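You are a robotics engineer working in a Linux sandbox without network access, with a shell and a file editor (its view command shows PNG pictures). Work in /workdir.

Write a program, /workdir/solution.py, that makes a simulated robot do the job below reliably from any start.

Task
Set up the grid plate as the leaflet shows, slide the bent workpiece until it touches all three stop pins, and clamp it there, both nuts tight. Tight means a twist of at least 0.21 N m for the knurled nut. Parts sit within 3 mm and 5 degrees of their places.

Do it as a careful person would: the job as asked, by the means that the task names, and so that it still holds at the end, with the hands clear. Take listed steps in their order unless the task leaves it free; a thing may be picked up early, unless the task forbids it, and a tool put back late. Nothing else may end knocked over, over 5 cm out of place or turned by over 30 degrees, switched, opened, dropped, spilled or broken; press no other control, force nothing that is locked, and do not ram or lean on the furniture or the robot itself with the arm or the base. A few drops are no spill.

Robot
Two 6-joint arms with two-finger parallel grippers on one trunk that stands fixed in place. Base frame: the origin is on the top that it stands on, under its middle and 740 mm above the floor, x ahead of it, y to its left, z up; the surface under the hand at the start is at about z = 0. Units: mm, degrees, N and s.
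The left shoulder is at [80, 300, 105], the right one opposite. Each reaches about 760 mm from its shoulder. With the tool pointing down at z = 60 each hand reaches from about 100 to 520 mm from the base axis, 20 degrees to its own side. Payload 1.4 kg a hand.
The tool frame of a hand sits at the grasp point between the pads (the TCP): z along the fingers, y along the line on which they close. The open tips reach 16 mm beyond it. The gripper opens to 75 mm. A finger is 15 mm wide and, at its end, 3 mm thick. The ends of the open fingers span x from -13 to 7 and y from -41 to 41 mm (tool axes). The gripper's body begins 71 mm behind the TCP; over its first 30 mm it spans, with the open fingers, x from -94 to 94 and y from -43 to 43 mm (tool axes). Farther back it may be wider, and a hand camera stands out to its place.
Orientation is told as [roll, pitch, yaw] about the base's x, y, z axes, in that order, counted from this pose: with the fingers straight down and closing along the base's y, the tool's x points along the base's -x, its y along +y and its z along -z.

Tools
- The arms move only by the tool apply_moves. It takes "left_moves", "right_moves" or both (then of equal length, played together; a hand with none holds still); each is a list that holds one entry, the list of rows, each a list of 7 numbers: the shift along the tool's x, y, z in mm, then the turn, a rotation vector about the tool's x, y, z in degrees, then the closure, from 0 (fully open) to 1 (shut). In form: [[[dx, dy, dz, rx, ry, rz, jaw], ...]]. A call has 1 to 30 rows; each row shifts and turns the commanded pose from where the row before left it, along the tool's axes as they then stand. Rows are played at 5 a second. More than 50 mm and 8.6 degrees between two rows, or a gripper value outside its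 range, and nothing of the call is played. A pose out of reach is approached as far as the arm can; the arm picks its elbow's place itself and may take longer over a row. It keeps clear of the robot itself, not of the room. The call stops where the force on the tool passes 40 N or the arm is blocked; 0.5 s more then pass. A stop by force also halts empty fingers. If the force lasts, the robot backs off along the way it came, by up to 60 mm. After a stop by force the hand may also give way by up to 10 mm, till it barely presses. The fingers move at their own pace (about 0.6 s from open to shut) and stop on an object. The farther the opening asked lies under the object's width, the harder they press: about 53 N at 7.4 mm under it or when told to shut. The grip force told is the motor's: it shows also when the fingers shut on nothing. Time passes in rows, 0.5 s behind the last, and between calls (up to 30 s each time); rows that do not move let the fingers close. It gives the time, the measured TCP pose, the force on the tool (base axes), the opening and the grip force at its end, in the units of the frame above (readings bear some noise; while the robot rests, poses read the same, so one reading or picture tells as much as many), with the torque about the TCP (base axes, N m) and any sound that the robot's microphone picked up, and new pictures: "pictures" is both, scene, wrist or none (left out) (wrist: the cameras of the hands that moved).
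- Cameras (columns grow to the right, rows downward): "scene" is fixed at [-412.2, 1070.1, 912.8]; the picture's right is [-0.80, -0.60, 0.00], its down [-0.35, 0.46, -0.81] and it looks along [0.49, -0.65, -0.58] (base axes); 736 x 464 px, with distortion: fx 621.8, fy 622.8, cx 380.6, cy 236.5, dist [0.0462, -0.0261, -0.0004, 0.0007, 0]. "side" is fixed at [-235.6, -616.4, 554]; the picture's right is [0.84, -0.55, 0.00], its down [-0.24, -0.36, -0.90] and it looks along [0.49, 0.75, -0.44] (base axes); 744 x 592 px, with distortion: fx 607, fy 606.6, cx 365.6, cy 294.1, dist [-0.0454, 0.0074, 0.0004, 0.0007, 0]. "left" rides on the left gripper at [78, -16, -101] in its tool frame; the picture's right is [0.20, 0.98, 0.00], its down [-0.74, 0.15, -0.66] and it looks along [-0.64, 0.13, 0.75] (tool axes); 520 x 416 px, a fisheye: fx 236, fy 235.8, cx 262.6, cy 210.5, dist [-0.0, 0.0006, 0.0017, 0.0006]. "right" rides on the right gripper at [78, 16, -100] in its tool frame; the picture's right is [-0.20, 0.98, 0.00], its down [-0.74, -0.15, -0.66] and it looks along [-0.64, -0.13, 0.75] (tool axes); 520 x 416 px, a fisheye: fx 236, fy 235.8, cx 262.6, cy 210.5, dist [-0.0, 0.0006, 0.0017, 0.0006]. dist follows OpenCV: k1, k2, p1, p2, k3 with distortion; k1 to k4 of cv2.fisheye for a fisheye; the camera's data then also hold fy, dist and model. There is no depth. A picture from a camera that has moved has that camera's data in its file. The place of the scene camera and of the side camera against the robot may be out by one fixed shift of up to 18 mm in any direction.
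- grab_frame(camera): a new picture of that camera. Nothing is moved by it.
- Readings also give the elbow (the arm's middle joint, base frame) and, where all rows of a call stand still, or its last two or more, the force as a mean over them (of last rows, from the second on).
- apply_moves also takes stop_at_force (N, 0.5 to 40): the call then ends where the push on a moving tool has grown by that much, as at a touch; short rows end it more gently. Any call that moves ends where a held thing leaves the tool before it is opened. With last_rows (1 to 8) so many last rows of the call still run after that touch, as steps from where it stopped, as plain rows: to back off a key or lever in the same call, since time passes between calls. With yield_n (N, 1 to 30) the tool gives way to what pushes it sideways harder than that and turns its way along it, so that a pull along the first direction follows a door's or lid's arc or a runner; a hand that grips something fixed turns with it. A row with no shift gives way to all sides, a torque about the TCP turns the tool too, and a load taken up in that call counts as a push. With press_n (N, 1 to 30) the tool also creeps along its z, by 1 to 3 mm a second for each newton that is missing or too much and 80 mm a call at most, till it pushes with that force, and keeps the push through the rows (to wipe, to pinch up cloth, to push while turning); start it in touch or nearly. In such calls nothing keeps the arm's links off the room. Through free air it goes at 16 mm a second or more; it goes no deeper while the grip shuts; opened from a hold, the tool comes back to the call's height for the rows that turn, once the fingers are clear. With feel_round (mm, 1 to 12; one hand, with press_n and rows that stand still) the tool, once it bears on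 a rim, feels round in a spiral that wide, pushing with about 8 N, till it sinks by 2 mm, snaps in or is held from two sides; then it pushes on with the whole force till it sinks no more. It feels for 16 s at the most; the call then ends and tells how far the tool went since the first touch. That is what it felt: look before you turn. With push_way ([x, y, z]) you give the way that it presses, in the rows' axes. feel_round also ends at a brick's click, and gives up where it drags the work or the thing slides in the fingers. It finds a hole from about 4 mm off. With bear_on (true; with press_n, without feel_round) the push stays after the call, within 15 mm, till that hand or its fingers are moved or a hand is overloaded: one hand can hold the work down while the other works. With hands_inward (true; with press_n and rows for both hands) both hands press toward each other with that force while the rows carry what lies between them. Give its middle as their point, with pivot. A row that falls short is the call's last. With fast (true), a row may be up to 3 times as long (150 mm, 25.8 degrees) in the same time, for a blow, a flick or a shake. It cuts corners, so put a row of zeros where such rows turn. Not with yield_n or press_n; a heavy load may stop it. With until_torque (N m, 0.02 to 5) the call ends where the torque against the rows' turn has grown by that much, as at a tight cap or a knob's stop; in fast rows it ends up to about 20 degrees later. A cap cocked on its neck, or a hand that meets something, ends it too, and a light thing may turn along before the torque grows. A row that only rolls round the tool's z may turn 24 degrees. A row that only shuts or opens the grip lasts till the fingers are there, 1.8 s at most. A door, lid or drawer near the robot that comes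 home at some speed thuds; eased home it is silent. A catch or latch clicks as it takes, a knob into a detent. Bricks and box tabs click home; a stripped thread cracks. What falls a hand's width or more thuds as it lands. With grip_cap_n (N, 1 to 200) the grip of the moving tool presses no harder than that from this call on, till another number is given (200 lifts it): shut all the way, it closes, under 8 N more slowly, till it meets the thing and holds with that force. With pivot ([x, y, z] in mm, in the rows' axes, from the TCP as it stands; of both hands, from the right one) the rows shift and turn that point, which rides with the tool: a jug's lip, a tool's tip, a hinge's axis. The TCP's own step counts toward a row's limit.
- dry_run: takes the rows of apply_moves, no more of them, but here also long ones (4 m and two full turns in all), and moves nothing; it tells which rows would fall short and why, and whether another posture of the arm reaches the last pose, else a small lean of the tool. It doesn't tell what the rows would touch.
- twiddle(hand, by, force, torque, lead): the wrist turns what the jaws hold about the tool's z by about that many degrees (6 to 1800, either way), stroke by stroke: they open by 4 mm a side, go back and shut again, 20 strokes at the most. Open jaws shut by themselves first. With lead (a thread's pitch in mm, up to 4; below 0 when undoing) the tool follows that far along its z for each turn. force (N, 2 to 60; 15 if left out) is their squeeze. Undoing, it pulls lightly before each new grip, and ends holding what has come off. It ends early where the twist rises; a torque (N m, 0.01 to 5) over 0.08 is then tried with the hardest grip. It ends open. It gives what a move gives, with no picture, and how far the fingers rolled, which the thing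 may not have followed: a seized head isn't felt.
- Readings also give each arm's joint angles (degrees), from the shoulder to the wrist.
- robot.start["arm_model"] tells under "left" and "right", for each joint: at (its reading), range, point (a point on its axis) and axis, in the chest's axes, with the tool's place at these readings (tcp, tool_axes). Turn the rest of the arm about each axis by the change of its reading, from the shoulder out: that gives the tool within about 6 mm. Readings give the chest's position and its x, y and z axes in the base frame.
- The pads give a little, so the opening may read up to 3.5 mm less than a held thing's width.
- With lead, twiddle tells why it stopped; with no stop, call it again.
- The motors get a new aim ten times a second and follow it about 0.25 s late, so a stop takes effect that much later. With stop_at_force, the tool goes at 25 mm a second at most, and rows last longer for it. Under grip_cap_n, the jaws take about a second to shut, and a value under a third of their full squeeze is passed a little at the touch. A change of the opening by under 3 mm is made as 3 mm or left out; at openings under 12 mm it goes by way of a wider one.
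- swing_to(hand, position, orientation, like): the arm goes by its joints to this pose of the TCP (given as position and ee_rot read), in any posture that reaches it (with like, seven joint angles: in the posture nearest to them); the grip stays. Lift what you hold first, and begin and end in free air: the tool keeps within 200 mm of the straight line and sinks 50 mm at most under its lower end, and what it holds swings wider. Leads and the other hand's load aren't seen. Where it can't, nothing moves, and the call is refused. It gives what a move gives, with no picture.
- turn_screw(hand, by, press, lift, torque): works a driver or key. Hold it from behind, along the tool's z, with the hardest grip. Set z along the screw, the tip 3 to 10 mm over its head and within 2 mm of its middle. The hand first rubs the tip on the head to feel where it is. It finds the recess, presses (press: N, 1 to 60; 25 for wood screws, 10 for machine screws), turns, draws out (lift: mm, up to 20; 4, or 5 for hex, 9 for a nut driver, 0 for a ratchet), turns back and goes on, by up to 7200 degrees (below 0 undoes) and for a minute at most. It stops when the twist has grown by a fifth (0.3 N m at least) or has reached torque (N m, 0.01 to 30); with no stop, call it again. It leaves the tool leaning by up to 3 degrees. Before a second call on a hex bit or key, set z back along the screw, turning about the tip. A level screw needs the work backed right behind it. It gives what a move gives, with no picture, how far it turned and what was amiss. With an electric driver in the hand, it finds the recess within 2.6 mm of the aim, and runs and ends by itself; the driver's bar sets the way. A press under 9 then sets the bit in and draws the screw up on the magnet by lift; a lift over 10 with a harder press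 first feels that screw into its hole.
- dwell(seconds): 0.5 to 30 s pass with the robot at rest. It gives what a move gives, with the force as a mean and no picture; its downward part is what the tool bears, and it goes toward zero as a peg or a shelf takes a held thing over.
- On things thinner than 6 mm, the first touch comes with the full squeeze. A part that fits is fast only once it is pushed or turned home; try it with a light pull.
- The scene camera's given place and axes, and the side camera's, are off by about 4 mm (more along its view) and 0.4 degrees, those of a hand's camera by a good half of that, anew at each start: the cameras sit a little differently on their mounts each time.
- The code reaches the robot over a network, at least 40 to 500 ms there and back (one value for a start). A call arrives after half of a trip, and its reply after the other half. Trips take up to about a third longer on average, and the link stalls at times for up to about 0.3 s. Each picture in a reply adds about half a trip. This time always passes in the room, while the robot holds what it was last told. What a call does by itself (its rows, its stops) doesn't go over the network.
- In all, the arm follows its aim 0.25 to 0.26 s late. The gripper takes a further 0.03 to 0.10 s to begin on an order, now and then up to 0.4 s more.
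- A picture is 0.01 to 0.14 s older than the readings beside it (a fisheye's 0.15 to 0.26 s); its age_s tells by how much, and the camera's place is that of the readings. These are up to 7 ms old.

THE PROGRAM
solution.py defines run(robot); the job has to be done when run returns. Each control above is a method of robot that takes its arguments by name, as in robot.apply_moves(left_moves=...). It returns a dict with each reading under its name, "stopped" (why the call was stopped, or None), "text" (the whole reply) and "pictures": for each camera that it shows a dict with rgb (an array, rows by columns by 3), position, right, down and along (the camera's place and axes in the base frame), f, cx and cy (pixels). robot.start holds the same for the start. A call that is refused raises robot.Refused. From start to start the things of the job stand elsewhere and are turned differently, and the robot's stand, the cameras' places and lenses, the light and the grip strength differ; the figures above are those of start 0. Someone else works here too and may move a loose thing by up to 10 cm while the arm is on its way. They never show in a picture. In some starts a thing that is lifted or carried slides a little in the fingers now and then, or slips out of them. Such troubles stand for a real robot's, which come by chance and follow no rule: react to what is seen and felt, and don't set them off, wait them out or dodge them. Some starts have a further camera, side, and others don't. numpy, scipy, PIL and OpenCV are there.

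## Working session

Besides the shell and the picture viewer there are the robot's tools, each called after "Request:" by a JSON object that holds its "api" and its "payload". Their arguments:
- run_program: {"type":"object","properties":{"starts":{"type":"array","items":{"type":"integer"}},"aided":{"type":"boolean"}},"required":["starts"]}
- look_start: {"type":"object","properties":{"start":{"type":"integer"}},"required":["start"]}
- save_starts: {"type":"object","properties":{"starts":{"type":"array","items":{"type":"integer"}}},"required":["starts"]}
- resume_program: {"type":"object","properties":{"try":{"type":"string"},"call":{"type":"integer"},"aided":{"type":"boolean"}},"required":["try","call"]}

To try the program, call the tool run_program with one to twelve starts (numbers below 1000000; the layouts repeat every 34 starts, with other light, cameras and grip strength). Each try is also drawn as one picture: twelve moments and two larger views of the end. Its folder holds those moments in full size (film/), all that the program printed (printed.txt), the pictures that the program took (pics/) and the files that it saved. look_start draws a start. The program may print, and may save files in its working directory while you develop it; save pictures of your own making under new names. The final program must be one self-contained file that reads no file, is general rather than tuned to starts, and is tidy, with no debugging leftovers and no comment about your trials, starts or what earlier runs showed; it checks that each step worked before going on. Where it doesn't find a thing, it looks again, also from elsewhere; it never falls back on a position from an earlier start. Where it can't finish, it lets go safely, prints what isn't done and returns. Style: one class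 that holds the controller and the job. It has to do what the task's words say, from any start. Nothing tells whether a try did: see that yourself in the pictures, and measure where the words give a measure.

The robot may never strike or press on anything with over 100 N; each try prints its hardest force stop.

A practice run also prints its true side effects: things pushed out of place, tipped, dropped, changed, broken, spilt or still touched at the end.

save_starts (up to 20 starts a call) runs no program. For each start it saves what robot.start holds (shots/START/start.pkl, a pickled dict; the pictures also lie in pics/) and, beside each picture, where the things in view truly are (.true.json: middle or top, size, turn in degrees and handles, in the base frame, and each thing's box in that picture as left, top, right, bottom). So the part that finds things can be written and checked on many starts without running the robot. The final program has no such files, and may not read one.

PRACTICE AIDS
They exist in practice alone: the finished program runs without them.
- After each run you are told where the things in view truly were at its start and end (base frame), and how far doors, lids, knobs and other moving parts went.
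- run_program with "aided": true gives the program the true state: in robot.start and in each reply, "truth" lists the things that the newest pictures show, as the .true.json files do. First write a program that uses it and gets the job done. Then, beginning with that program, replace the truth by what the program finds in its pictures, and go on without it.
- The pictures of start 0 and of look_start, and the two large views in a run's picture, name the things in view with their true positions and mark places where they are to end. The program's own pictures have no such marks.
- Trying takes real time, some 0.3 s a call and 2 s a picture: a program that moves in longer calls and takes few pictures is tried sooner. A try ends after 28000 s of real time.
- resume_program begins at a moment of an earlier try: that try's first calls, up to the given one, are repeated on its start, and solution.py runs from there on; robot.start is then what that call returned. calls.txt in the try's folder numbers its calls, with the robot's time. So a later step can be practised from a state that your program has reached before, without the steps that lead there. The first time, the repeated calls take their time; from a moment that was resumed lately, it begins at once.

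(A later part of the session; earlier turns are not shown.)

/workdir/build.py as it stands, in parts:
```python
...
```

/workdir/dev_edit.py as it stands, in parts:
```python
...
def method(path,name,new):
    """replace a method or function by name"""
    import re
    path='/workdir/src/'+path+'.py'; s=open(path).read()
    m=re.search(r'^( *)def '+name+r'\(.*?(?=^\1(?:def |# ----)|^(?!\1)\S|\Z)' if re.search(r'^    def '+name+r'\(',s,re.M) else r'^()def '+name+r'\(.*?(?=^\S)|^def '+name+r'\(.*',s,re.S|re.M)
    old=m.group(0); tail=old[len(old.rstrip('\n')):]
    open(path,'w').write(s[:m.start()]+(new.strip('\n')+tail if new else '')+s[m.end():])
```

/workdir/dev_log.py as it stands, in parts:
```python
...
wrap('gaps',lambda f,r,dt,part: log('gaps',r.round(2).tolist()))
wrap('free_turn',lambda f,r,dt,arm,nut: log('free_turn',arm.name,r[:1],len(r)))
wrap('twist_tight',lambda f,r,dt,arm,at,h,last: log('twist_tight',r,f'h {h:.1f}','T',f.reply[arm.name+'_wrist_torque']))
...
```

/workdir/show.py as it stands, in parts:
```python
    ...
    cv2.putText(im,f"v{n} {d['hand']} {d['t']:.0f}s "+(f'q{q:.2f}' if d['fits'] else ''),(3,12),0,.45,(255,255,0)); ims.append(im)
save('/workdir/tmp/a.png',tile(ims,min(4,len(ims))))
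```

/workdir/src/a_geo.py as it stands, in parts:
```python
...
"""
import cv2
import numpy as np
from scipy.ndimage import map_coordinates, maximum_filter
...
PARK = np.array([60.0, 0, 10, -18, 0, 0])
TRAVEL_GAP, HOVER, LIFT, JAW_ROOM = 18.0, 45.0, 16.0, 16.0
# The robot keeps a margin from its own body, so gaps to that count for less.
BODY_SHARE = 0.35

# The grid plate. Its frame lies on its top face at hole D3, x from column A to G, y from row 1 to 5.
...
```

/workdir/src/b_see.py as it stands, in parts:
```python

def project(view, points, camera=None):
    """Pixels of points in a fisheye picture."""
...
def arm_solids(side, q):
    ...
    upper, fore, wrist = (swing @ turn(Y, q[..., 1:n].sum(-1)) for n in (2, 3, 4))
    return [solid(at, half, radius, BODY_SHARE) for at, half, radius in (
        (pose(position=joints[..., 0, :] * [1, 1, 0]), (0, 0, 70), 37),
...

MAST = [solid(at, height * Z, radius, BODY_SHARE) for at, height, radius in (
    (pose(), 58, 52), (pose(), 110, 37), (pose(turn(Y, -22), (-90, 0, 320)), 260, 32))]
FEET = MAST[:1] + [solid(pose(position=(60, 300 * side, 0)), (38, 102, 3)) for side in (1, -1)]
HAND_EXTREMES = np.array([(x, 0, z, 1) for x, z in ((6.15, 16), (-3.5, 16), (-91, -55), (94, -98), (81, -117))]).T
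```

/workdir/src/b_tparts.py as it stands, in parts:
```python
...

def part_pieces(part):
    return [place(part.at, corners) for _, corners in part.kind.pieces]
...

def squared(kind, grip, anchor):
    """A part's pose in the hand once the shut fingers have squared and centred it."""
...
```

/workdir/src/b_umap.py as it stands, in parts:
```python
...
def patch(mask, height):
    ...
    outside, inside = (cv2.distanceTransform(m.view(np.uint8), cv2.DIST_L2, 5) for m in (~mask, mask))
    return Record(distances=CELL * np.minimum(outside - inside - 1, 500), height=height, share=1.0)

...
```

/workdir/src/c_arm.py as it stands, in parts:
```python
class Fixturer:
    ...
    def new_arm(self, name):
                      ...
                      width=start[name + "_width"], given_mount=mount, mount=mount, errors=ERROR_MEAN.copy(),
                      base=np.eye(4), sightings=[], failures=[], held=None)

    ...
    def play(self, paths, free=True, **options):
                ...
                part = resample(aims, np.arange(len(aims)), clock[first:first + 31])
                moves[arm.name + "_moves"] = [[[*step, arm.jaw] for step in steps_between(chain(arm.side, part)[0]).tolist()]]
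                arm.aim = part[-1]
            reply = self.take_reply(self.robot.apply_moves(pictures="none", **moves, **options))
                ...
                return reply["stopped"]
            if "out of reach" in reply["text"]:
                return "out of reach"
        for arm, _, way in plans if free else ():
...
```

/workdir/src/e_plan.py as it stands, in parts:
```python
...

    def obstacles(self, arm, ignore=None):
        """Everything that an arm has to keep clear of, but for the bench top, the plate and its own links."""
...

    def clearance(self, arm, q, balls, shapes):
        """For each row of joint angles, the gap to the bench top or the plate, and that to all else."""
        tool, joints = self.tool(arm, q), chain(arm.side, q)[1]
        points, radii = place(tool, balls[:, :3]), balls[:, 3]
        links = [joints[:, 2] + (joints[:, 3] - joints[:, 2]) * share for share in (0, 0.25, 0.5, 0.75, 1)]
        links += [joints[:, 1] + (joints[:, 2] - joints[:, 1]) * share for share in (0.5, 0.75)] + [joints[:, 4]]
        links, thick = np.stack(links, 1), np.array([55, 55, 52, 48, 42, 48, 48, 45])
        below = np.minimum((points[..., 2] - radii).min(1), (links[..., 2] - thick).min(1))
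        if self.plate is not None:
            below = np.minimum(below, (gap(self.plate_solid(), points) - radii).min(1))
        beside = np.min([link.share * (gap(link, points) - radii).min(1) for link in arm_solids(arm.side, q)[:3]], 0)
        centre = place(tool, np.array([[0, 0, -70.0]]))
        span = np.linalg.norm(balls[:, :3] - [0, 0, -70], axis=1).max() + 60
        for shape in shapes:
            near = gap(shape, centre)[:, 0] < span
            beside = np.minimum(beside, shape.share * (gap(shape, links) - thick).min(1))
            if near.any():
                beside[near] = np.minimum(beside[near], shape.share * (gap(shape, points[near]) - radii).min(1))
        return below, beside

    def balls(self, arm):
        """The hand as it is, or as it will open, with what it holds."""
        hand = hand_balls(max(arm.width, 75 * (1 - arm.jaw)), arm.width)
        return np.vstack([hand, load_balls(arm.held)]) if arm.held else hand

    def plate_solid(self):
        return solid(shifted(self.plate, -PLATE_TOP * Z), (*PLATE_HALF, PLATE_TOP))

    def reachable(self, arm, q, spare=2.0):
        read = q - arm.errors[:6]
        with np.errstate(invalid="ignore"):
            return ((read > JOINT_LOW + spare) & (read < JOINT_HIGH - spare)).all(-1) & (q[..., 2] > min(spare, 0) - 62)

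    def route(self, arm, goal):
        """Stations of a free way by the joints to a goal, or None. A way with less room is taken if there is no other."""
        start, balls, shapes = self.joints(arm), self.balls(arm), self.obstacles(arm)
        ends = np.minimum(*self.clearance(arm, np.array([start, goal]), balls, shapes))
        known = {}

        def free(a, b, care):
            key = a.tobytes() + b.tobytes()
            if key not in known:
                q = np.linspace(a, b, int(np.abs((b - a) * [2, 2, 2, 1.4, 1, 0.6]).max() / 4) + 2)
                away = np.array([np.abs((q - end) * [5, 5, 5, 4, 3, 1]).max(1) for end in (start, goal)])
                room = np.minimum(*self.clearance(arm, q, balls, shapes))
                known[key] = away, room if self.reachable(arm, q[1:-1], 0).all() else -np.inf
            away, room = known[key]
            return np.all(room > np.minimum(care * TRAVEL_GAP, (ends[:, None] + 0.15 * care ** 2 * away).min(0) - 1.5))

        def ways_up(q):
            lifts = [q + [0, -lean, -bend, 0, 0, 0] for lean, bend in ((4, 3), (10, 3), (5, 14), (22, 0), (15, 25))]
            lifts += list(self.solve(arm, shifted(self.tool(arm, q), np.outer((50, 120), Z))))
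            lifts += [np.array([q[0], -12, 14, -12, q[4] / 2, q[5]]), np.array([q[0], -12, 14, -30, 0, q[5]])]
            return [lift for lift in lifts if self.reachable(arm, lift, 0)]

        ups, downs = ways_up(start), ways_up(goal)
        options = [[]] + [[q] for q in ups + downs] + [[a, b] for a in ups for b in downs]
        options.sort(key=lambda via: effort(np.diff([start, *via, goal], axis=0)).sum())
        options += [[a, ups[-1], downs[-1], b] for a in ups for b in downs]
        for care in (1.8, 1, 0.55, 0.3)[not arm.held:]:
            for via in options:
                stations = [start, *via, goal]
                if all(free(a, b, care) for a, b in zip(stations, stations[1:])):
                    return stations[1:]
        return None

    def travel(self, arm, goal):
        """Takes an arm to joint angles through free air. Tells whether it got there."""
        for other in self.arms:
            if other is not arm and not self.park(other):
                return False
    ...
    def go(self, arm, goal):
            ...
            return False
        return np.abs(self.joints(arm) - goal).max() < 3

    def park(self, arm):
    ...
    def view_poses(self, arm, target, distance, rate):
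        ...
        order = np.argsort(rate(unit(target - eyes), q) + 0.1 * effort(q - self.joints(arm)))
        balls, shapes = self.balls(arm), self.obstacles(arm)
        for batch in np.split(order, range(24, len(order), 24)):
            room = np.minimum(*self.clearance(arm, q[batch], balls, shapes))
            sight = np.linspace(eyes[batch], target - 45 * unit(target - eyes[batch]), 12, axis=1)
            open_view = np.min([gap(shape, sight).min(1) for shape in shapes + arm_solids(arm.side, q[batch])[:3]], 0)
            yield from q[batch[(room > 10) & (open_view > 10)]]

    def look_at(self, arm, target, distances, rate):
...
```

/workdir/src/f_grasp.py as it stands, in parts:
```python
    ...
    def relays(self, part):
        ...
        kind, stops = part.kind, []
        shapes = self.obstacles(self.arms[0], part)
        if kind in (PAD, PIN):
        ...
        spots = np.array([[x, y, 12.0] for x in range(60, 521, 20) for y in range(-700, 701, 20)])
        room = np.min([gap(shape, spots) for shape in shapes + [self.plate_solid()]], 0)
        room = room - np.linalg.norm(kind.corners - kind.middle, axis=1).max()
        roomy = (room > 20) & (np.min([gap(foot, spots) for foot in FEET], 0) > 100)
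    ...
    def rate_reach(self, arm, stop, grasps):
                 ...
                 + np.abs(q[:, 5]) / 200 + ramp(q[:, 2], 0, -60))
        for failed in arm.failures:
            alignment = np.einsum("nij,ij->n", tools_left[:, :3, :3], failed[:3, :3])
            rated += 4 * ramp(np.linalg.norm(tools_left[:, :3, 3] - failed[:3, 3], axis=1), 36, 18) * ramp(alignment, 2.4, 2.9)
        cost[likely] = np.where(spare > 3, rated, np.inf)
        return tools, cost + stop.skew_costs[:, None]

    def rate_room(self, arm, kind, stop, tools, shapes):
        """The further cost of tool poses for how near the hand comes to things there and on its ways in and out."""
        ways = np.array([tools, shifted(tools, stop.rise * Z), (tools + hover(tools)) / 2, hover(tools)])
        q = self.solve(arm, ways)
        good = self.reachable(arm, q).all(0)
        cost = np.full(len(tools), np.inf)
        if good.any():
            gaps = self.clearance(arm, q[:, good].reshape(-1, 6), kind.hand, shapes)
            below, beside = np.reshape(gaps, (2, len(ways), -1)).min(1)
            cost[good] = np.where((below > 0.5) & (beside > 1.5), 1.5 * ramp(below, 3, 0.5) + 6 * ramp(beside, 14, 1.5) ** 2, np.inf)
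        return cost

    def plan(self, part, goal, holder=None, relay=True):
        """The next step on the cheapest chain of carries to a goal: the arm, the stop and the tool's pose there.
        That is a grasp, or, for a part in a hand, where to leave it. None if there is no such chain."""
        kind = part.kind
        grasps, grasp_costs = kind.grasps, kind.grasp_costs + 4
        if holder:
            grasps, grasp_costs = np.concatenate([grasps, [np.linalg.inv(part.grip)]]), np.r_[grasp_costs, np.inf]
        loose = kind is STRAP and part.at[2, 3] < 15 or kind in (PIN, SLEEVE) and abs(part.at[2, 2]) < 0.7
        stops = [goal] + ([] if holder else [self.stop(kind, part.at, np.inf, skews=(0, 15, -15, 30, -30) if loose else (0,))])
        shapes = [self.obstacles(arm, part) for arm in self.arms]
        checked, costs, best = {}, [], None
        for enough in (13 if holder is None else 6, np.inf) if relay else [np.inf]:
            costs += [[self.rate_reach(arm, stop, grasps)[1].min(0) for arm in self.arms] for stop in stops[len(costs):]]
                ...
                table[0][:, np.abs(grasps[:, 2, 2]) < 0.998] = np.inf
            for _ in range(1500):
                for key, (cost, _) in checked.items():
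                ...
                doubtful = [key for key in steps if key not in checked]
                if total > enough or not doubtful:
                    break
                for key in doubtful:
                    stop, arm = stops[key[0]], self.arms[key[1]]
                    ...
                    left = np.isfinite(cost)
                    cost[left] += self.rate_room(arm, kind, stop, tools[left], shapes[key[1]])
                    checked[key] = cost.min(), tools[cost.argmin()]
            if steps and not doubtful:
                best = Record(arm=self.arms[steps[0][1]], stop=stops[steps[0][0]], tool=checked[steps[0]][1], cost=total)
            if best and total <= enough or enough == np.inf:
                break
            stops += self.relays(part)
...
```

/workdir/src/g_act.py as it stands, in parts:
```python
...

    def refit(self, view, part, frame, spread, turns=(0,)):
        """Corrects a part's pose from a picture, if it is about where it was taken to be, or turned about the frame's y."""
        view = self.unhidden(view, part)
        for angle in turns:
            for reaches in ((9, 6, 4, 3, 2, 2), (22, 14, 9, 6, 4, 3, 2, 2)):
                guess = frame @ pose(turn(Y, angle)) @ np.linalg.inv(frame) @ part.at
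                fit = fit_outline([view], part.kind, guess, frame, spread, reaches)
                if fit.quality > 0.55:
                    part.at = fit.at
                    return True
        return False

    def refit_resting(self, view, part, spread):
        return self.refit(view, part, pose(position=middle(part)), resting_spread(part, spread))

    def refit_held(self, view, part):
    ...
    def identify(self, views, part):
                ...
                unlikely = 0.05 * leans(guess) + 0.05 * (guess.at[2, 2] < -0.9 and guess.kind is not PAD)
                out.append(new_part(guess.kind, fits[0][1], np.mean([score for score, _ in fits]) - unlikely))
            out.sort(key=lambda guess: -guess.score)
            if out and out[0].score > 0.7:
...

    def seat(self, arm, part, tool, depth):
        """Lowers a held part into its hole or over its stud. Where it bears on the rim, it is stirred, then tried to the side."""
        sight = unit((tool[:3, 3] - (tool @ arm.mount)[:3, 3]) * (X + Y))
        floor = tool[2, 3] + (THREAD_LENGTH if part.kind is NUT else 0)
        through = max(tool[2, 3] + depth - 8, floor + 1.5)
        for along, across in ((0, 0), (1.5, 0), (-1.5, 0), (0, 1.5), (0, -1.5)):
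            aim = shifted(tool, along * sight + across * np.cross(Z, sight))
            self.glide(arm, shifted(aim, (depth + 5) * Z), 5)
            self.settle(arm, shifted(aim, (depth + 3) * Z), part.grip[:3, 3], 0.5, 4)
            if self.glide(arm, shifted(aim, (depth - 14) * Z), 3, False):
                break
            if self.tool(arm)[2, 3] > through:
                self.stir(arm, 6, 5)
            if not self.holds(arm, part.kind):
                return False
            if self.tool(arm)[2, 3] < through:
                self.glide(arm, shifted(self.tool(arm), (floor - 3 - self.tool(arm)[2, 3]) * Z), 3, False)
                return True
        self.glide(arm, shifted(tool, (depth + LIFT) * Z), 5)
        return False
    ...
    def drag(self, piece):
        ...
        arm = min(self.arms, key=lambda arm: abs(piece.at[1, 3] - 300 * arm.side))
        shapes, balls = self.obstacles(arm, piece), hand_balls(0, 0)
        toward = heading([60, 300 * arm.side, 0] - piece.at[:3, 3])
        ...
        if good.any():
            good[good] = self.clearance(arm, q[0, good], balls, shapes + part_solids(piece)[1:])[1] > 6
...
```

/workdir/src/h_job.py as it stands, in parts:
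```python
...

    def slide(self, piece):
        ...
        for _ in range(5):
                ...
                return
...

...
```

```bash
cd /workdir && cat > tmp/e6.py <<'EOF'
from dev_edit import *
sub('a_geo','import cv2\n','import re\n\nimport cv2\n')
sub('a_geo','''TRAVEL_GAP, HOVER, LIFT, JAW_ROOM = 18.0, 45.0, 16.0, 16.0
# The robot keeps a margin from its own body, so gaps to that count for less.
BODY_SHARE = 0.35
''','''TRAVEL_GAP, HOVER, LIFT, JAW_ROOM = 18.0, 45.0, 16.0, 16.0
# The robot guards its own body, which is modelled only roughly here: between these gaps the robot is asked.
BODY_CLEAR, BODY_HIT = 40.0, -25.0
''')
method('b_see','solid','''
def solid(at, half, radius=0.0):
    """An upright prism in its own frame: a box, with its upright edges grown by a radius, so also a cylinder."""
    return Record(at=at, half=np.asarray(half, float), radius=radius)
''')
sub('b_see','return [solid(at, half, radius, BODY_SHARE) for at, half, radius in (','return [solid(at, half, radius) for at, half, radius in (')
sub('b_see','''MAST = [solid(at, height * Z, radius, BODY_SHARE) for at, height, radius in (
    (pose(), 58, 52), (pose(), 110, 37), (pose(turn(Y, -22), (-90, 0, 320)), 260, 32))]
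''','''MAST = [solid(pose(), 58 * Z, 52), solid(pose(), 110 * Z, 37), solid(pose(turn(Y, -22), (-90, 0, 320)), 260 * Z, 32)]
BODY = {side: MAST + arm_solids(-side, mirrored(-side, PARK)) for side in (1, -1)}
''')
sub('b_umap',', height=height, share=1.0)',', height=height)')
sub('c_arm','failures=[], held=None','failures=[], barred=[], held=None')
sub('c_arm','''            if "out of reach" in reply["text"]:
''','''            if "out of reach" in reply["text"] and any(np.abs(arm.q - arm.aim).max() > 2 for arm, _, _ in plans):
''')
sub('c_arm','''                moves[arm.name + "_moves"] = [[[*step, arm.jaw] for step in steps_between(chain(arm.side, part)[0]).tolist()]]
''','''                moves.update(rows_along(arm, part))
''')
sub('a_geo','''def project(view''','''def rows_along(arm, aims):
    """The robot's argument for a move of an arm along joint angles."""
    return {arm.name + "_moves": [[[*step, arm.jaw] for step in steps_between(chain(arm.side, aims)[0]).tolist()]]}


def raised_over(q):
    """Joint angles with the hand drawn in and high, in the direction of others."""
    return np.array([q[0], -12, 14, -12, q[4] / 2, q[5]])


def project(view''')
method('e_plan','obstacles','''
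    def obstacles(self, ignore=None):
        """Everything that an arm has to keep clear of, but for the bench top, the plate and the robot itself."""
        shapes = list(self.furniture)
        if self.plate is not None:
            shapes += [solid(self.plate @ pose(position=GRID[name]), (0, 0, STUD_HEIGHT), 4) for name in STUDS]
        for part in self.parts:
            if part is not ignore and part.grip is None:
                shapes += part_solids(part)
        return shapes
''')
method('e_plan','clearance','''
    def clearance(self, arm, q, balls, shapes):
        """For each row of joint angles, the gap to the bench top or the plate, that to some solids, and that to the robot."""
        tool, joints = self.tool(arm, q), chain(arm.side, q)[1]
        points, radii = place(tool, balls[:, :3]), balls[:, 3]
        links = [joints[:, 2] + (joints[:, 3] - joints[:, 2]) * share for share in (0, 0.25, 0.5, 0.75, 1)]
        links += [joints[:, 1] + (joints[:, 2] - joints[:, 1]) * share for share in (0.5, 0.75)] + [joints[:, 4]]
        links, thick = np.stack(links, 1), np.array([55, 55, 52, 48, 42, 48, 48, 45])
        below = np.minimum((points[..., 2] - radii).min(1), (links[..., 2] - thick).min(1))
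        if self.plate is not None:
            below = np.minimum(below, (gap(self.plate_solid(), points) - radii).min(1))
        beside = np.full(len(q), np.inf)
        body = np.min([(gap(link, points) - radii).min(1) for link in arm_solids(arm.side, q)[:3]], 0)
        centre = place(tool, np.array([[0, 0, -70.0]]))
        span = np.linalg.norm(balls[:, :3] - [0, 0, -70], axis=1).max() + 60
        for least, group in ((beside, shapes), (body, BODY[arm.side])):
            for shape in group:
                near = gap(shape, centre)[:, 0] < span
                np.minimum(least, (gap(shape, links) - thick).min(1), out=least)
                if near.any():
                    least[near] = np.minimum(least[near], (gap(shape, points[near]) - radii).min(1))
        return np.array([below, beside, body])

    def permitted(self, arm, q):
        """Which rows of joint angles the robot's guard lets an arm reach, one after the other, coming from above."""
        other = self.arms[arm is self.arms[0]]
        if other.held or not self.park(other):
            return np.ones(len(q), bool)
        high = raised_over(q[0])
        lead = np.vstack([np.linspace(self.joints(arm), high, 7)[1:], np.linspace(high, q[0], 7)[1:-1]])
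        try:
            text = self.robot.dry_run(**rows_along(arm, self.aims(arm, np.vstack([lead, q]))[0]))["text"]
        except self.robot.Refused:
            return np.ones(len(q), bool)
        short = [int(row) for rows in re.findall(r"short: row ([\\d, ]+)", text) for row in rows.split(",")]
        return ~np.isin(len(lead) + 1 + np.arange(len(q)), short)
''')
method('e_plan','route','''
    def route(self, arm, goal):
        """Stations of a free way by the joints to a goal, or None. A way with less room is taken if there is no other."""
        start, balls, shapes = self.joints(arm), self.balls(arm), self.obstacles()
        known = {}

        def rooms(q):
            below, beside, body = self.clearance(arm, q, balls, shapes)
            return np.array([np.minimum(below, beside), body])

        def free(a, b, care):
            key = a.tobytes() + b.tobytes()
            if key not in known:
                q = np.linspace(a, b, int(np.abs((b - a) * [2, 2, 2, 1.4, 1, 0.6]).max() / 4) + 2)
                known[key] = np.array([np.abs((q - end) * [5, 5, 5, 4, 3, 1]).max(1) for end in (start, goal)]), *rooms(q)
            away, room, body = known[key]
            near_ends = (ends[:, :, None] + 0.15 * care ** 2 * away * [[[1]], [[0.3]]]).min(1)
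            return (np.all(room > np.minimum(care * TRAVEL_GAP, near_ends[0] - 1.5))
                    and np.all(body > np.minimum(min(care, 1) * BODY_CLEAR, near_ends[1] - 4 / care)))

        def ways_up(q):
            lifts = [q + [0, -lean, -bend, 0, 0, 0] for lean, bend in ((4, 3), (10, 3), (5, 14), (22, 0), (15, 25))]
            lifts += list(self.solve(arm, shifted(self.tool(arm, q), np.outer((50, 120), Z))))
            lifts += [raised_over(q), np.array([q[0], -12, 14, -30, 0, q[5]])]
            return [lift for lift in lifts if self.reachable(arm, lift, 0)]

        ends, ups, downs = rooms(np.array([start, goal])), ways_up(start), ways_up(goal)
        options = [[]] + [[q] for q in ups + downs] + [[a, b] for a in ups for b in downs]
        options.sort(key=lambda via: effort(np.diff([start, *via, goal], axis=0)).sum())
        options += [[a, ups[-1], downs[-1], b] for a in ups for b in downs]
        for care in (1.8, 1, 0.55, 0.3)[not arm.held:]:
            for via in options:
                stations = [start, *via, goal]
                if all(free(a, b, care) for a, b in zip(stations, stations[1:])):
                    return stations[1:]
        return None
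''')
sub('e_plan','''        return np.abs(self.joints(arm) - goal).max() < 3
''','''        return row_lengths(steps_between(np.array([self.tool(arm), self.tool(arm, goal)])), 14, 4)[0] < 1
''')
sub('e_plan','''        balls, shapes = self.balls(arm), self.obstacles(arm)
        for batch in np.split(order, range(24, len(order), 24)):
            room = np.minimum(*self.clearance(arm, q[batch], balls, shapes))
''','''        balls, shapes = self.balls(arm), self.obstacles()
        for batch in np.split(order, range(24, len(order), 24)):
            roomy = (self.clearance(arm, q[batch], balls, shapes).T > [10, 10, 28]).all(1)
''')
sub('e_plan','''            open_view = np.min([gap(shape, sight).min(1) for shape in shapes + arm_solids(arm.side, q[batch])[:3]], 0)
            yield from q[batch[(room > 10) & (open_view > 10)]]
''','''            screens = shapes + BODY[arm.side] + arm_solids(arm.side, q[batch])[:3]
            yield from q[batch[roomy & (np.min([gap(shape, sight).min(1) for shape in screens], 0) > 10)]]
''')
sub('f_grasp','shapes = self.obstacles(self.arms[0], part)','shapes = self.obstacles(part)')
sub('f_grasp','''        for failed in arm.failures:
            alignment = np.einsum("nij,ij->n", tools_left[:, :3, :3], failed[:3, :3])
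            rated += 4 * ramp(np.linalg.norm(tools_left[:, :3, 3] - failed[:3, 3], axis=1), 36, 18) * ramp(alignment, 2.4, 2.9)
        cost[likely] = np.where(spare > 3, rated, np.inf)
''','''        for distance, alignment in likeness(tools_left, arm.failures, stop):
            rated += 4 * ramp(distance, 36, 18) * ramp(alignment, 2.4, 2.9)
        for distance, alignment in likeness(tools_left, arm.barred, stop):
            rated[(distance < 8) & (alignment > 2.95)] = np.inf
        cost[likely] = np.where(spare > 3, rated, np.inf)
''')
sub('b_tparts','''def squared(kind''','''def passages(stop, tools):
    """The poses that the tool passes on its ways to a stop and from it."""
    return np.array([hover(tools), (tools + hover(tools)) / 2, tools, shifted(tools, stop.rise * Z)])


def likeness(tools, earlier, stop):
    """For each earlier tool pose near a stop, the distances of some tool poses from it and their alignment, up to 3."""
    for tool in earlier:
        if np.linalg.norm((tool - stop.at)[:3, 3]) < 130:
            yield np.linalg.norm((tools - tool)[:, :3, 3], axis=1), np.einsum("nij,ij->n", tools[:, :3, :3], tool[:3, :3])


def squared(kind''')
method('f_grasp','rate_room','''
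    def rate_room(self, arm, kind, stop, tools, shapes):
        """The further cost of tool poses for how near the hand comes to things there and on its ways in and out."""
        q = self.solve(arm, passages(stop, tools))
        good = self.reachable(arm, q).all(0)
        cost = np.full(len(tools), np.inf)
        if good.any():
            below, beside, body = self.clearance(arm, q[:, good].reshape(-1, 6), kind.hand, shapes).reshape(3, len(q), -1).min(1)
            tight = 1.5 * ramp(below, 3, 0.5) + 6 * ramp(beside, 14, 1.5) ** 2 + 6 * ramp(body, BODY_CLEAR, BODY_HIT) ** 2
            cost[good] = np.where((below > 0.5) & (beside > 1.5) & (body > BODY_HIT), tight, np.inf)
        return cost

    def barred(self, arm, kind, stop, tool):
        """Whether the robot's guard would keep an arm from a pose near its body. Such poses are remembered."""
        q = self.solve(arm, passages(stop, tool))
        if self.clearance(arm, q, kind.hand, [])[2].min() > BODY_CLEAR or self.permitted(arm, q).all():
            return False
        arm.barred.append(tool)
        return True
''')
sub('f_grasp','''        shapes = [self.obstacles(arm, part) for arm in self.arms]
        checked, costs, best = {}, [], None
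''','''        shapes, checked, costs, best = self.obstacles(part), {}, [], None
''')
sub('f_grasp','for _ in range(1500):','for _ in range(4000):')
sub('f_grasp','''                if total > enough or not doubtful:
                    break
''','''                if total <= enough and not doubtful:
                    doubtful = [key for key in steps if self.barred(self.arms[key[1]], kind, stops[key[0]], checked[key][1])]
                if total > enough or not doubtful:
                    break
''')
sub('f_grasp','tools[left], shapes[key[1]])','tools[left], shapes)')
sub('f_grasp','''            if steps and not doubtful:
''','''            if steps and not doubtful and total <= enough:
''')
sub('f_grasp','''            if best and total <= enough or enough == np.inf:
''','''            if best or enough == np.inf:
''')
method('g_act','refit','''
    def refit(self, view, part, frame, spread, turns=(0,)):
        """Corrects a part's pose from a picture, if it is about where it was taken to be, or turned about the frame's y."""
        view, best = self.unhidden(view, part), Record(quality=0.52, at=None)
        for angle in turns:
            guess = frame @ pose(turn(Y, angle)) @ np.linalg.inv(frame) @ part.at
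            for reaches in ((4, 3, 2, 2), (9, 6, 4, 3, 2, 2), (22, 14, 9, 6, 4, 3, 2, 2)):
                if best.quality < 0.87:
                    fit = fit_outline([view], part.kind, guess, frame, spread, reaches)
                    best = fit if fit.quality > best.quality + 0.03 else best
            if best.quality > 0.7:
                break
        part.at = part.at if best.at is None else best.at
        return best.at is not None
''')
sub('g_act','''                out.append(new_part(guess.kind, fits[0][1], np.mean([score for score, _ in fits]) - unlikely))
''','''                at = fits[0][1] if leans(guess) else grounded(views[0], guess, fits[0][1])
                out.append(new_part(guess.kind, at, np.mean([score for score, _ in fits]) - unlikely))
''')
sub('b_tparts','''def part_pieces(part):''','''def grounded(view, part, at):
    """A pose of a part, moved along the line of sight till it is as low as the part stands."""
    sight = place(at, part.kind.middle) - view.camera[:3, 3]
    rise = place(part.at, part.kind.corners)[:, 2].min() - place(at, part.kind.corners)[:, 2].min()
    return shifted(at, sight * rise / sight[2])


def part_pieces(part):''')
method('g_act','stir','')
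method('g_act','seat','''
    def seat(self, arm, part, tool, depth):
        """Lowers a held part into its hole or over its stud. While it bears on the rim, it is tried farther and farther aside,
        mostly along the camera's line of sight, where the pictures tell least."""
        along = turn(Z, heading(tool[:3, 3] - (tool @ arm.mount)[:3, 3]))
        floor = tool[2, 3] + THREAD_LENGTH * (part.kind is NUT)
        tries, spacing = (22, 0.8) if part.kind is STRAP else (10, 1.5)
        for k in range(tries):
            aim = shifted(tool, along @ (turn(Z, 137.5 * k)[:, 0] * spacing * np.sqrt(k) * [1.25, 0.8, 0]))
            self.glide(arm, shifted(aim, (depth + 5) * Z), 6)
            self.settle(arm, shifted(aim, (depth + 3) * Z), part.grip[:3, 3], 0.5, 2 if k else 4)
            if self.glide(arm, shifted(aim, (depth - 12) * Z), 3, False) or not self.holds(arm, part.kind):
                break
            if self.tool(arm)[2, 3] < max(tool[2, 3] + depth - 6, floor + 1.5):
                self.glide(arm, shifted(self.tool(arm), (floor - 3 - self.tool(arm)[2, 3]) * Z), 3, False)
                return True
        self.glide(arm, shifted(tool, (depth + LIFT) * Z), 5)
        return False
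''')
sub('g_act','shapes, balls = self.obstacles(arm, piece), hand_balls(0, 0)','shapes, balls = self.obstacles(piece), hand_balls(0, 0)')
sub('g_act','for shape in shapes + [self.plate_solid()]], 0)\n        pull','for shape in shapes + FEET + [self.plate_solid()]], 0)\n        pull')
method('h_job','slide','''
    def slide(self, piece):
        """Slides the workpiece by its flange against the side pins and along them to the end pin, rocks it home,
        and gives it a last push with one finger."""
        goal = self.stop(WORKPIECE, self.plate @ piece.home.at, name=piece.home.hole)
        for _ in range(5):
            step = self.plan(piece, goal, relay=False)
            if self.attempt(self.grasp, piece, step):
                arm, axes = step.arm, self.plate[:3, :3]
                home = self.tool_for(piece, goal.at, step.tool)
                home[2, 3] = self.tool(arm)[2, 3]
                away = (self.tool(arm) - home)[:3, 3] @ axes[:, 0]

                def push(x, y, yaw=0.0):
                    self.glide(arm, pose(turn(Z, yaw) @ home[:3, :3], home[:3, 3] + axes @ [x, y, 0]), 1.5, False)

                for aim in ((away, 6), (away, 2), (-5, 2), (-4, 8, 1.5), (-4, 8, -1.5), (-4, 8)):
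                    push(*aim)
                self.unhand(arm)
                self.set_jaw(arm, 12, 3)
                push(-3, 12)
                self.glide(arm, home, 2)
                self.glide(arm, hover(self.tool(arm)), 8)
            if self.gaps(piece).max() < 0.5:
                return
        raise Unfinished("the workpiece does not touch all three pins")
''')
method('h_job','free_turn','''
    def free_turn(self, arm, nut, ask=False):
        """The widest run of headings, falling, through which an upright hand can turn a nut. The robot may be asked too."""
        yaws = np.arange(180, -180, -7.5)
        q = self.solve(arm, self.on_nut(nut.at, yaws, 0))
        free = self.reachable(arm, q, 5) & self.reachable(arm, self.solve(arm, self.on_nut(nut.at, yaws, HOVER)), 3)
        if not free.any():
            return yaws[:0]
        gaps = np.zeros((3, len(yaws)))
        gaps[:, free] = self.clearance(arm, q[free], NUT.hand, self.obstacles(nut))
        run = longest_run((gaps[1] > 3) & (gaps[2] > BODY_CLEAR * (not ask) - 5 * ask))[:31]
        return yaws[run[0]] - 7.5 * np.arange(len(run)) if len(run) else yaws[:0]
''')
EOF
PYTHONPATH=. python tmp/e6.py && python build.py && grep -n "obstacles(" src/*.py | cut -c1-150
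```

```text
Traceback (most recent call last):
  File "/workdir/tmp/e6.py", line 29, in <module>
    sub('a_geo','''def project(view''','''def rows_along(arm, aims):
    ~~~^^^^^^^^^^^^^^^^^^^^^^^^^^^^^^^^^^^^^^^^^^^^^^^^^^^^^^^^^^^^^
  File "/workdir/dev_edit.py", line 3, in sub
    s=open(path).read(); assert s.count(old)==1,(path,s.count(old),old); open(path,'w').write(s.replace(old,new))
                                ^^^^^^^^^^^^^^^
AssertionError: ('/workdir/src/a_geo.py', 0, 'def project(view')
```

```bash
cd /workdir && python - <<'EOF'
s=open('tmp/e6.py').read()
i=s.index("sub('a_geo','''def project(view'''")
s="from dev_edit import *\n"+s[i:].replace("sub('a_geo','''def project(view'''","sub('b_see','''def project(view'''")
j=s.index("method('h_job','free_turn'")
s=s[:j]+'''method('h_job','free_turn',\'\'\'
    def free_turn(self, arm, nut, ask):
        """The widest run of headings, falling, through which an upright hand can turn a nut.
        It keeps well off the robot's body, or comes as near as the robot allows when asked."""
        yaws = np.arange(180, -180, -7.5)
        q = self.solve(arm, self.on_nut(nut.at, yaws, 0))
        free = self.reachable(arm, q, 5) & self.reachable(arm, self.solve(arm, self.on_nut(nut.at, yaws, HOVER)), 3)
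        _, beside, body = self.clearance(arm, np.where(free[:, None], q, WORK_POSE), NUT.hand, self.obstacles(nut))
        run = longest_run(free & (beside > 3) & (body > (BODY_HIT if ask else BODY_CLEAR)))
        if ask and len(run) > 1:
            run = run[longest_run(np.r_[np.concatenate([self.permitted(arm, q[half]) for half in np.array_split(run, 2)]), False])]
        return yaws[run[:1]] - 7.5 * np.arange(min(len(run), 30))
\'\'\')
sub('h_job',\'\'\'        arm, yaws = max(((arm, self.free_turn(arm, nut)) for arm in self.arms),
                        key=lambda choice: len(choice[1]) + 0.5 * (choice[0] is self.busy))
\'\'\',\'\'\'        for ask in (False, True):
            choices = [(arm, self.free_turn(arm, nut, ask)) for arm in self.arms]
            arm, yaws = max(choices, key=lambda choice: len(choice[1]) + 0.5 * (choice[0] is self.busy))
            if len(yaws) > 14:
                break
\'\'\')
sub('a_geo','def mirrored(',\'\'\'def longest_run(marks):
    """The indices of the longest stretch of true values in a ring."""
    runs = [np.cumprod(np.roll(marks, -first)).sum() for first in range(len(marks))]
    return (np.argmax(runs) + np.arange(max(runs))) % len(marks)


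def mirrored(\'\'\')
'''
open('tmp/e6b.py','w').write(s)
EOF
PYTHONPATH=. python tmp/e6b.py; sed -i 's/self.clearance(arm, q\[0, good\], balls, shapes + part_solids(piece)\[1:\])\[1\] > 6/self.clearance(arm, q[0, good], balls, shapes + part_solids(piece)[1:])[1:].min(0) > 6/' src/g_act.py; python build.py && python lint.py | grep -v "unused local"; grep -n "obstacles(\|share" src/*.py | cut -c1-150
```

```text
2015 lines
2015 lines; longest 147
src/e_plan.py:4:    def obstacles(self, ignore=None):
src/e_plan.py:18:        links = [joints[:, 2] + (joints[:, 3] - joints[:, 2]) * share for share in (0, 0.25, 0.5, 0.75, 1)]
src/e_plan.py:19:        links += [joints[:, 1] + (joints[:, 2] - joints[:, 1]) * share for share in (0.5, 0.75)] + [joints[:, 4]]
src/e_plan.py:65:        start, balls, shapes = self.joints(arm), self.balls(arm), self.obstacles()
src/e_plan.py:127:        balls, shapes = self.balls(arm), self.obstacles()
src/f_grasp.py:23:        shapes = self.obstacles(part)
src/f_grasp.py:94:        shapes, checked, costs, best = self.obstacles(part), {}, [], None
src/g_act.py:258:        shapes, balls = self.obstacles(piece), hand_balls(0, 0)
src/h_job.py:116:        _, beside, body = self.clearance(arm, np.where(free[:, None], q, WORK_POSE), NUT.hand, self.obstacles(nut))
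```

```bash
cd /workdir && cat dev_util.py | head -50; python - <<'EOF'
from dev_off import *
for s in (2,3,15,25):
    print(s,[(SHORT.get(t['name'],t['name']),t['centre'],t['yaw'],t['tilt']) for t in all_truth(s) if t['tilt'] or t['name'] not in SHORT])
EOF
```

```text
import pickle, json, numpy as np, cv2
from PIL import Image
def load(s): return pickle.load(open(f'/workdir/shots/{s}/start.pkl','rb'))
def truth(s): return json.load(open(f'/workdir/shots/{s}/pics/000_scene.true.json'))['things']
def save(p,im): Image.fromarray(im).save(p)
def tile(ims,cols):
    h=max(i.shape[0] for i in ims); w=max(i.shape[1] for i in ims)
    rows=(len(ims)+cols-1)//cols
    out=np.zeros((rows*h,cols*w,3),np.uint8)
    for k,i in enumerate(ims):
        if i.ndim==2: i=np.dstack([i]*3)
        r,c=divmod(k,cols); out[r*h:r*h+i.shape[0],c*w:c*w+i.shape[1]]=i
    return out
def proj(c,P):
    P=np.asarray(P,float); d=P-np.asarray(c['position'])
    x=d@np.asarray(c['right']); y=d@np.asarray(c['down']); z=d@np.asarray(c['along']); k=c['dist']
    if c['model']=='fisheye':
        r=np.hypot(x,y)+1e-9; th=np.arctan2(r,z); t2=th*th
        s=th*(1+t2*(k[0]+t2*(k[1]+t2*(k[2]+t2*k[3]))))/r; u=x*s; v=y*s
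    else:
        x=x/z;y=y/z;r2=x*x+y*y; g=1+r2*(k[0]+r2*(k[1]+r2*k[4]))
        u=x*g+2*k[2]*x*y+k[3]*(r2+2*x*x); v=y*g+k[2]*(r2+2*y*y)+2*k[3]*x*y
    return np.stack([c['f']*u+c['cx'],c['fy']*v+c['cy']],-1)
def rect(c,o,u,v,w,h,s,interp=cv2.INTER_CUBIC):
    a,b=np.meshgrid((np.arange(w)-w/2)*s,(np.arange(h)-h/2)*s)
    uv=proj(c,np.asarray(o)+a[...,None]*np.asarray(u)+b[...,None]*np.asarray(v)).astype(np.float32)
    return cv2.remap(c['rgb'],uv[...,0],uv[...,1],interp)
def rep(run,i): return pickle.load(open(f'/workdir/runs/{run}/rep{i:03d}.pkl','rb'))
def top(c,z=0,x0=-100,x1=800,y0=-750,y1=850,s=2.0,grid=True):
    w=int((y1-y0)/s); h=int((x1-x0)/s)
    im=rect(c,[(x0+x1)/2,(y0+y1)/2,z],[0,-1,0],[-1,0,0],w,h,s,cv2.INTER_LINEAR).copy()
    if grid:
        for y in range(-700,801,100):
            u=int((y1-y)/s); cv2.line(im,(u,0),(u,8),(255,255,0)); cv2.putText(im,str(y),(u-12,20),0,0.35,(255,255,0))
        for x in range(0,801,100):
            v=int((x1-x)/s); cv2.line(im,(0,v),(8,v),(255,255,0)); cv2.putText(im,str(x),(10,v+4),0,0.35,(255,255,0))
    return im
def plot(series,w=1500,h=170):
    im=np.full((h,w,3),255,np.uint8); lo=min(np.min(s) for s in series); hi=max(np.max(s) for s in series)+1e-9
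    for s,c in zip(series,[(0,0,0),(255,0,0),(0,0,255),(0,160,0),(200,0,200)]):
        P=np.c_[40+np.arange(len(s))*(w-50)/max(1,len(s)-1),h-8-(np.asarray(s)-lo)/(hi-lo)*(h-16)].astype(int)
        cv2.polylines(im,[P],False,c,1,cv2.LINE_AA)
        for p in P: cv2.circle(im,tuple(p),2,c,-1)
    cv2.putText(im,f'{hi:.2f}',(0,12),0,.4,(0,0,0)); cv2.putText(im,f'{lo:.2f}',(0,h-4),0,.4,(0,0,0)); im[-1]=128
    return im
2 [('rubber mallet', [325.0, 424.0, 29.0], -37.0, 0), ('leaflet', [597.0, 107.0, 133.0], -39.0, 0)]
3 [('pad', [331.0, 783.0, 15.0], -77.0, 180), ('pin', [279.0, 691.0, 8.0], -174.0, 90), ('leaflet', [624.0, 199.0, 133.0], -102.0, 0), ('parts bin', [640.0, -220.0, 63.0], -87.0, 0)]
15 [('pad', [377.0, 55.0, 13.0], -2.0, 90), ('leaflet', [625.0, -89.0, 133.0], -93.0, 0), ('rubber mallet', [680.0, 320.0, 29.0], -82.0, 0), ('parts bin', [640.0, -620.0, 63.0], -87.0, 0)]
25 [('pin', [306.0, -45.0, 16.0], 8.0, 64), ('leaflet', [643.0, -277.0, 133.0], -92.0, 0), ('rubber mallet', [680.0, 220.0, 29.0], -82.0, 0)]
```

```bash
cd /workdir && cat > t_plates.py <<'EOF'
from dev_off import *
from dev_util import load,proj,top
import cv2
out={}; ims=[]
for s in range(34):
    c=load(s)['pictures']['scene']; rgb=cv2.GaussianBlur(c['rgb'].astype(np.float32),(0,0),.7)+4
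    hue=np.log(rgb[...,::2]/rgb[...,1:2]); 
    ref=np.median(sample(hue,proj(c,dots(range(100,500,20),range(-300,600,20)))),0)
    notmat=ramp(np.linalg.norm(hue-ref,axis=-1),.1,.2).astype(np.float32); light=np.log(rgb.mean(2))
    org=ramp(hue[...,0]-ref[0],.5,.8).astype(np.float32)
    rim=np.array([[x,y,0] for x in np.linspace(-1,1,13) for y in np.linspace(-1,1,9) if max(abs(x),abs(y))==1])
    spots=dots(np.arange(180,520,10),np.arange(-420,480,10))+22*Z; best=[]
    for yaw in (-90,-45,-135,0,180):
        P=pose(turn(Z,yaw),spots); sc=0
        for pts,im,w in ((rim*[140,100,0],notmat,1),(rim*[100,60,0],notmat,1),(rim*[165,125,0]-22*Z,notmat,-1),(CORNER_MARK,org,1)):
            sc=sc+w*sample(im,proj(c,place(P,pts))).mean(1)
        best.append((sc.max(),yaw,*spots[sc.argmax(),:2]))
    b=max(best); out[s]=b[1:]; 
    im=top(c,22,0,640,-600,750,4.5,False)
    cv2.polylines(im,[np.array([[(750-p[1])/4.5,(640-p[0])/4.5] for p in place(pose(turn(Z,b[1]),[*b[2:],22]),box((-148,-108,0),(148,108,0))[[0,2,6,4]])]).astype(np.int32)],True,(255,0,255))
    cv2.putText(im,f'{s} {b[1]} {b[2]:.0f},{b[3]:.0f}',(2,12),0,.45,(255,255,0)); ims.append(im)
pickle.dump(out,open('tmp/plates.pkl','wb')); save('tmp/a.png',tile(ims,5)); print({k:tuple(map(int,v)) for k,v in out.items()})
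EOF
python t_plates.py
```

```text
{0: (-90, 270, 170), 1: (-90, 300, 260), 2: (-45, 380, -140), 3: (-90, 330, 300), 4: (-90, 310, -10), 5: (-90, 310, 290), 6: (-45, 180, 50), 7: (-90, 260, -70), 8: (-90, 320, 80), 9: (-90, 330, 200), 10: (-45, 220, -340), 11: (-45, 300, 160), 12: (0, 230, -50), 13: (0, 510, -350), 14: (0, 250, -100), 15: (-90, 320, -100), 16: (-90, 340, 160), 17: (-90, 310, -20), 18: (-90, 330, -100), 19: (-90, 310, 70), 20: (-90, 300, 110), 21: (-90, 320, -20), 22: (-90, 260, -70), 23: (-90, 320, 270), 24: (-90, 190, 100), 25: (180, 250, 290), 26: (-90, 320, 90), 27: (-90, 330, 0), 28: (-90, 330, 170), 29: (-90, 330, -20), 30: (-90, 310, 270), 31: (180, 180, -50), 32: (-90, 330, 270), 33: (-90, 320, 290)}
```

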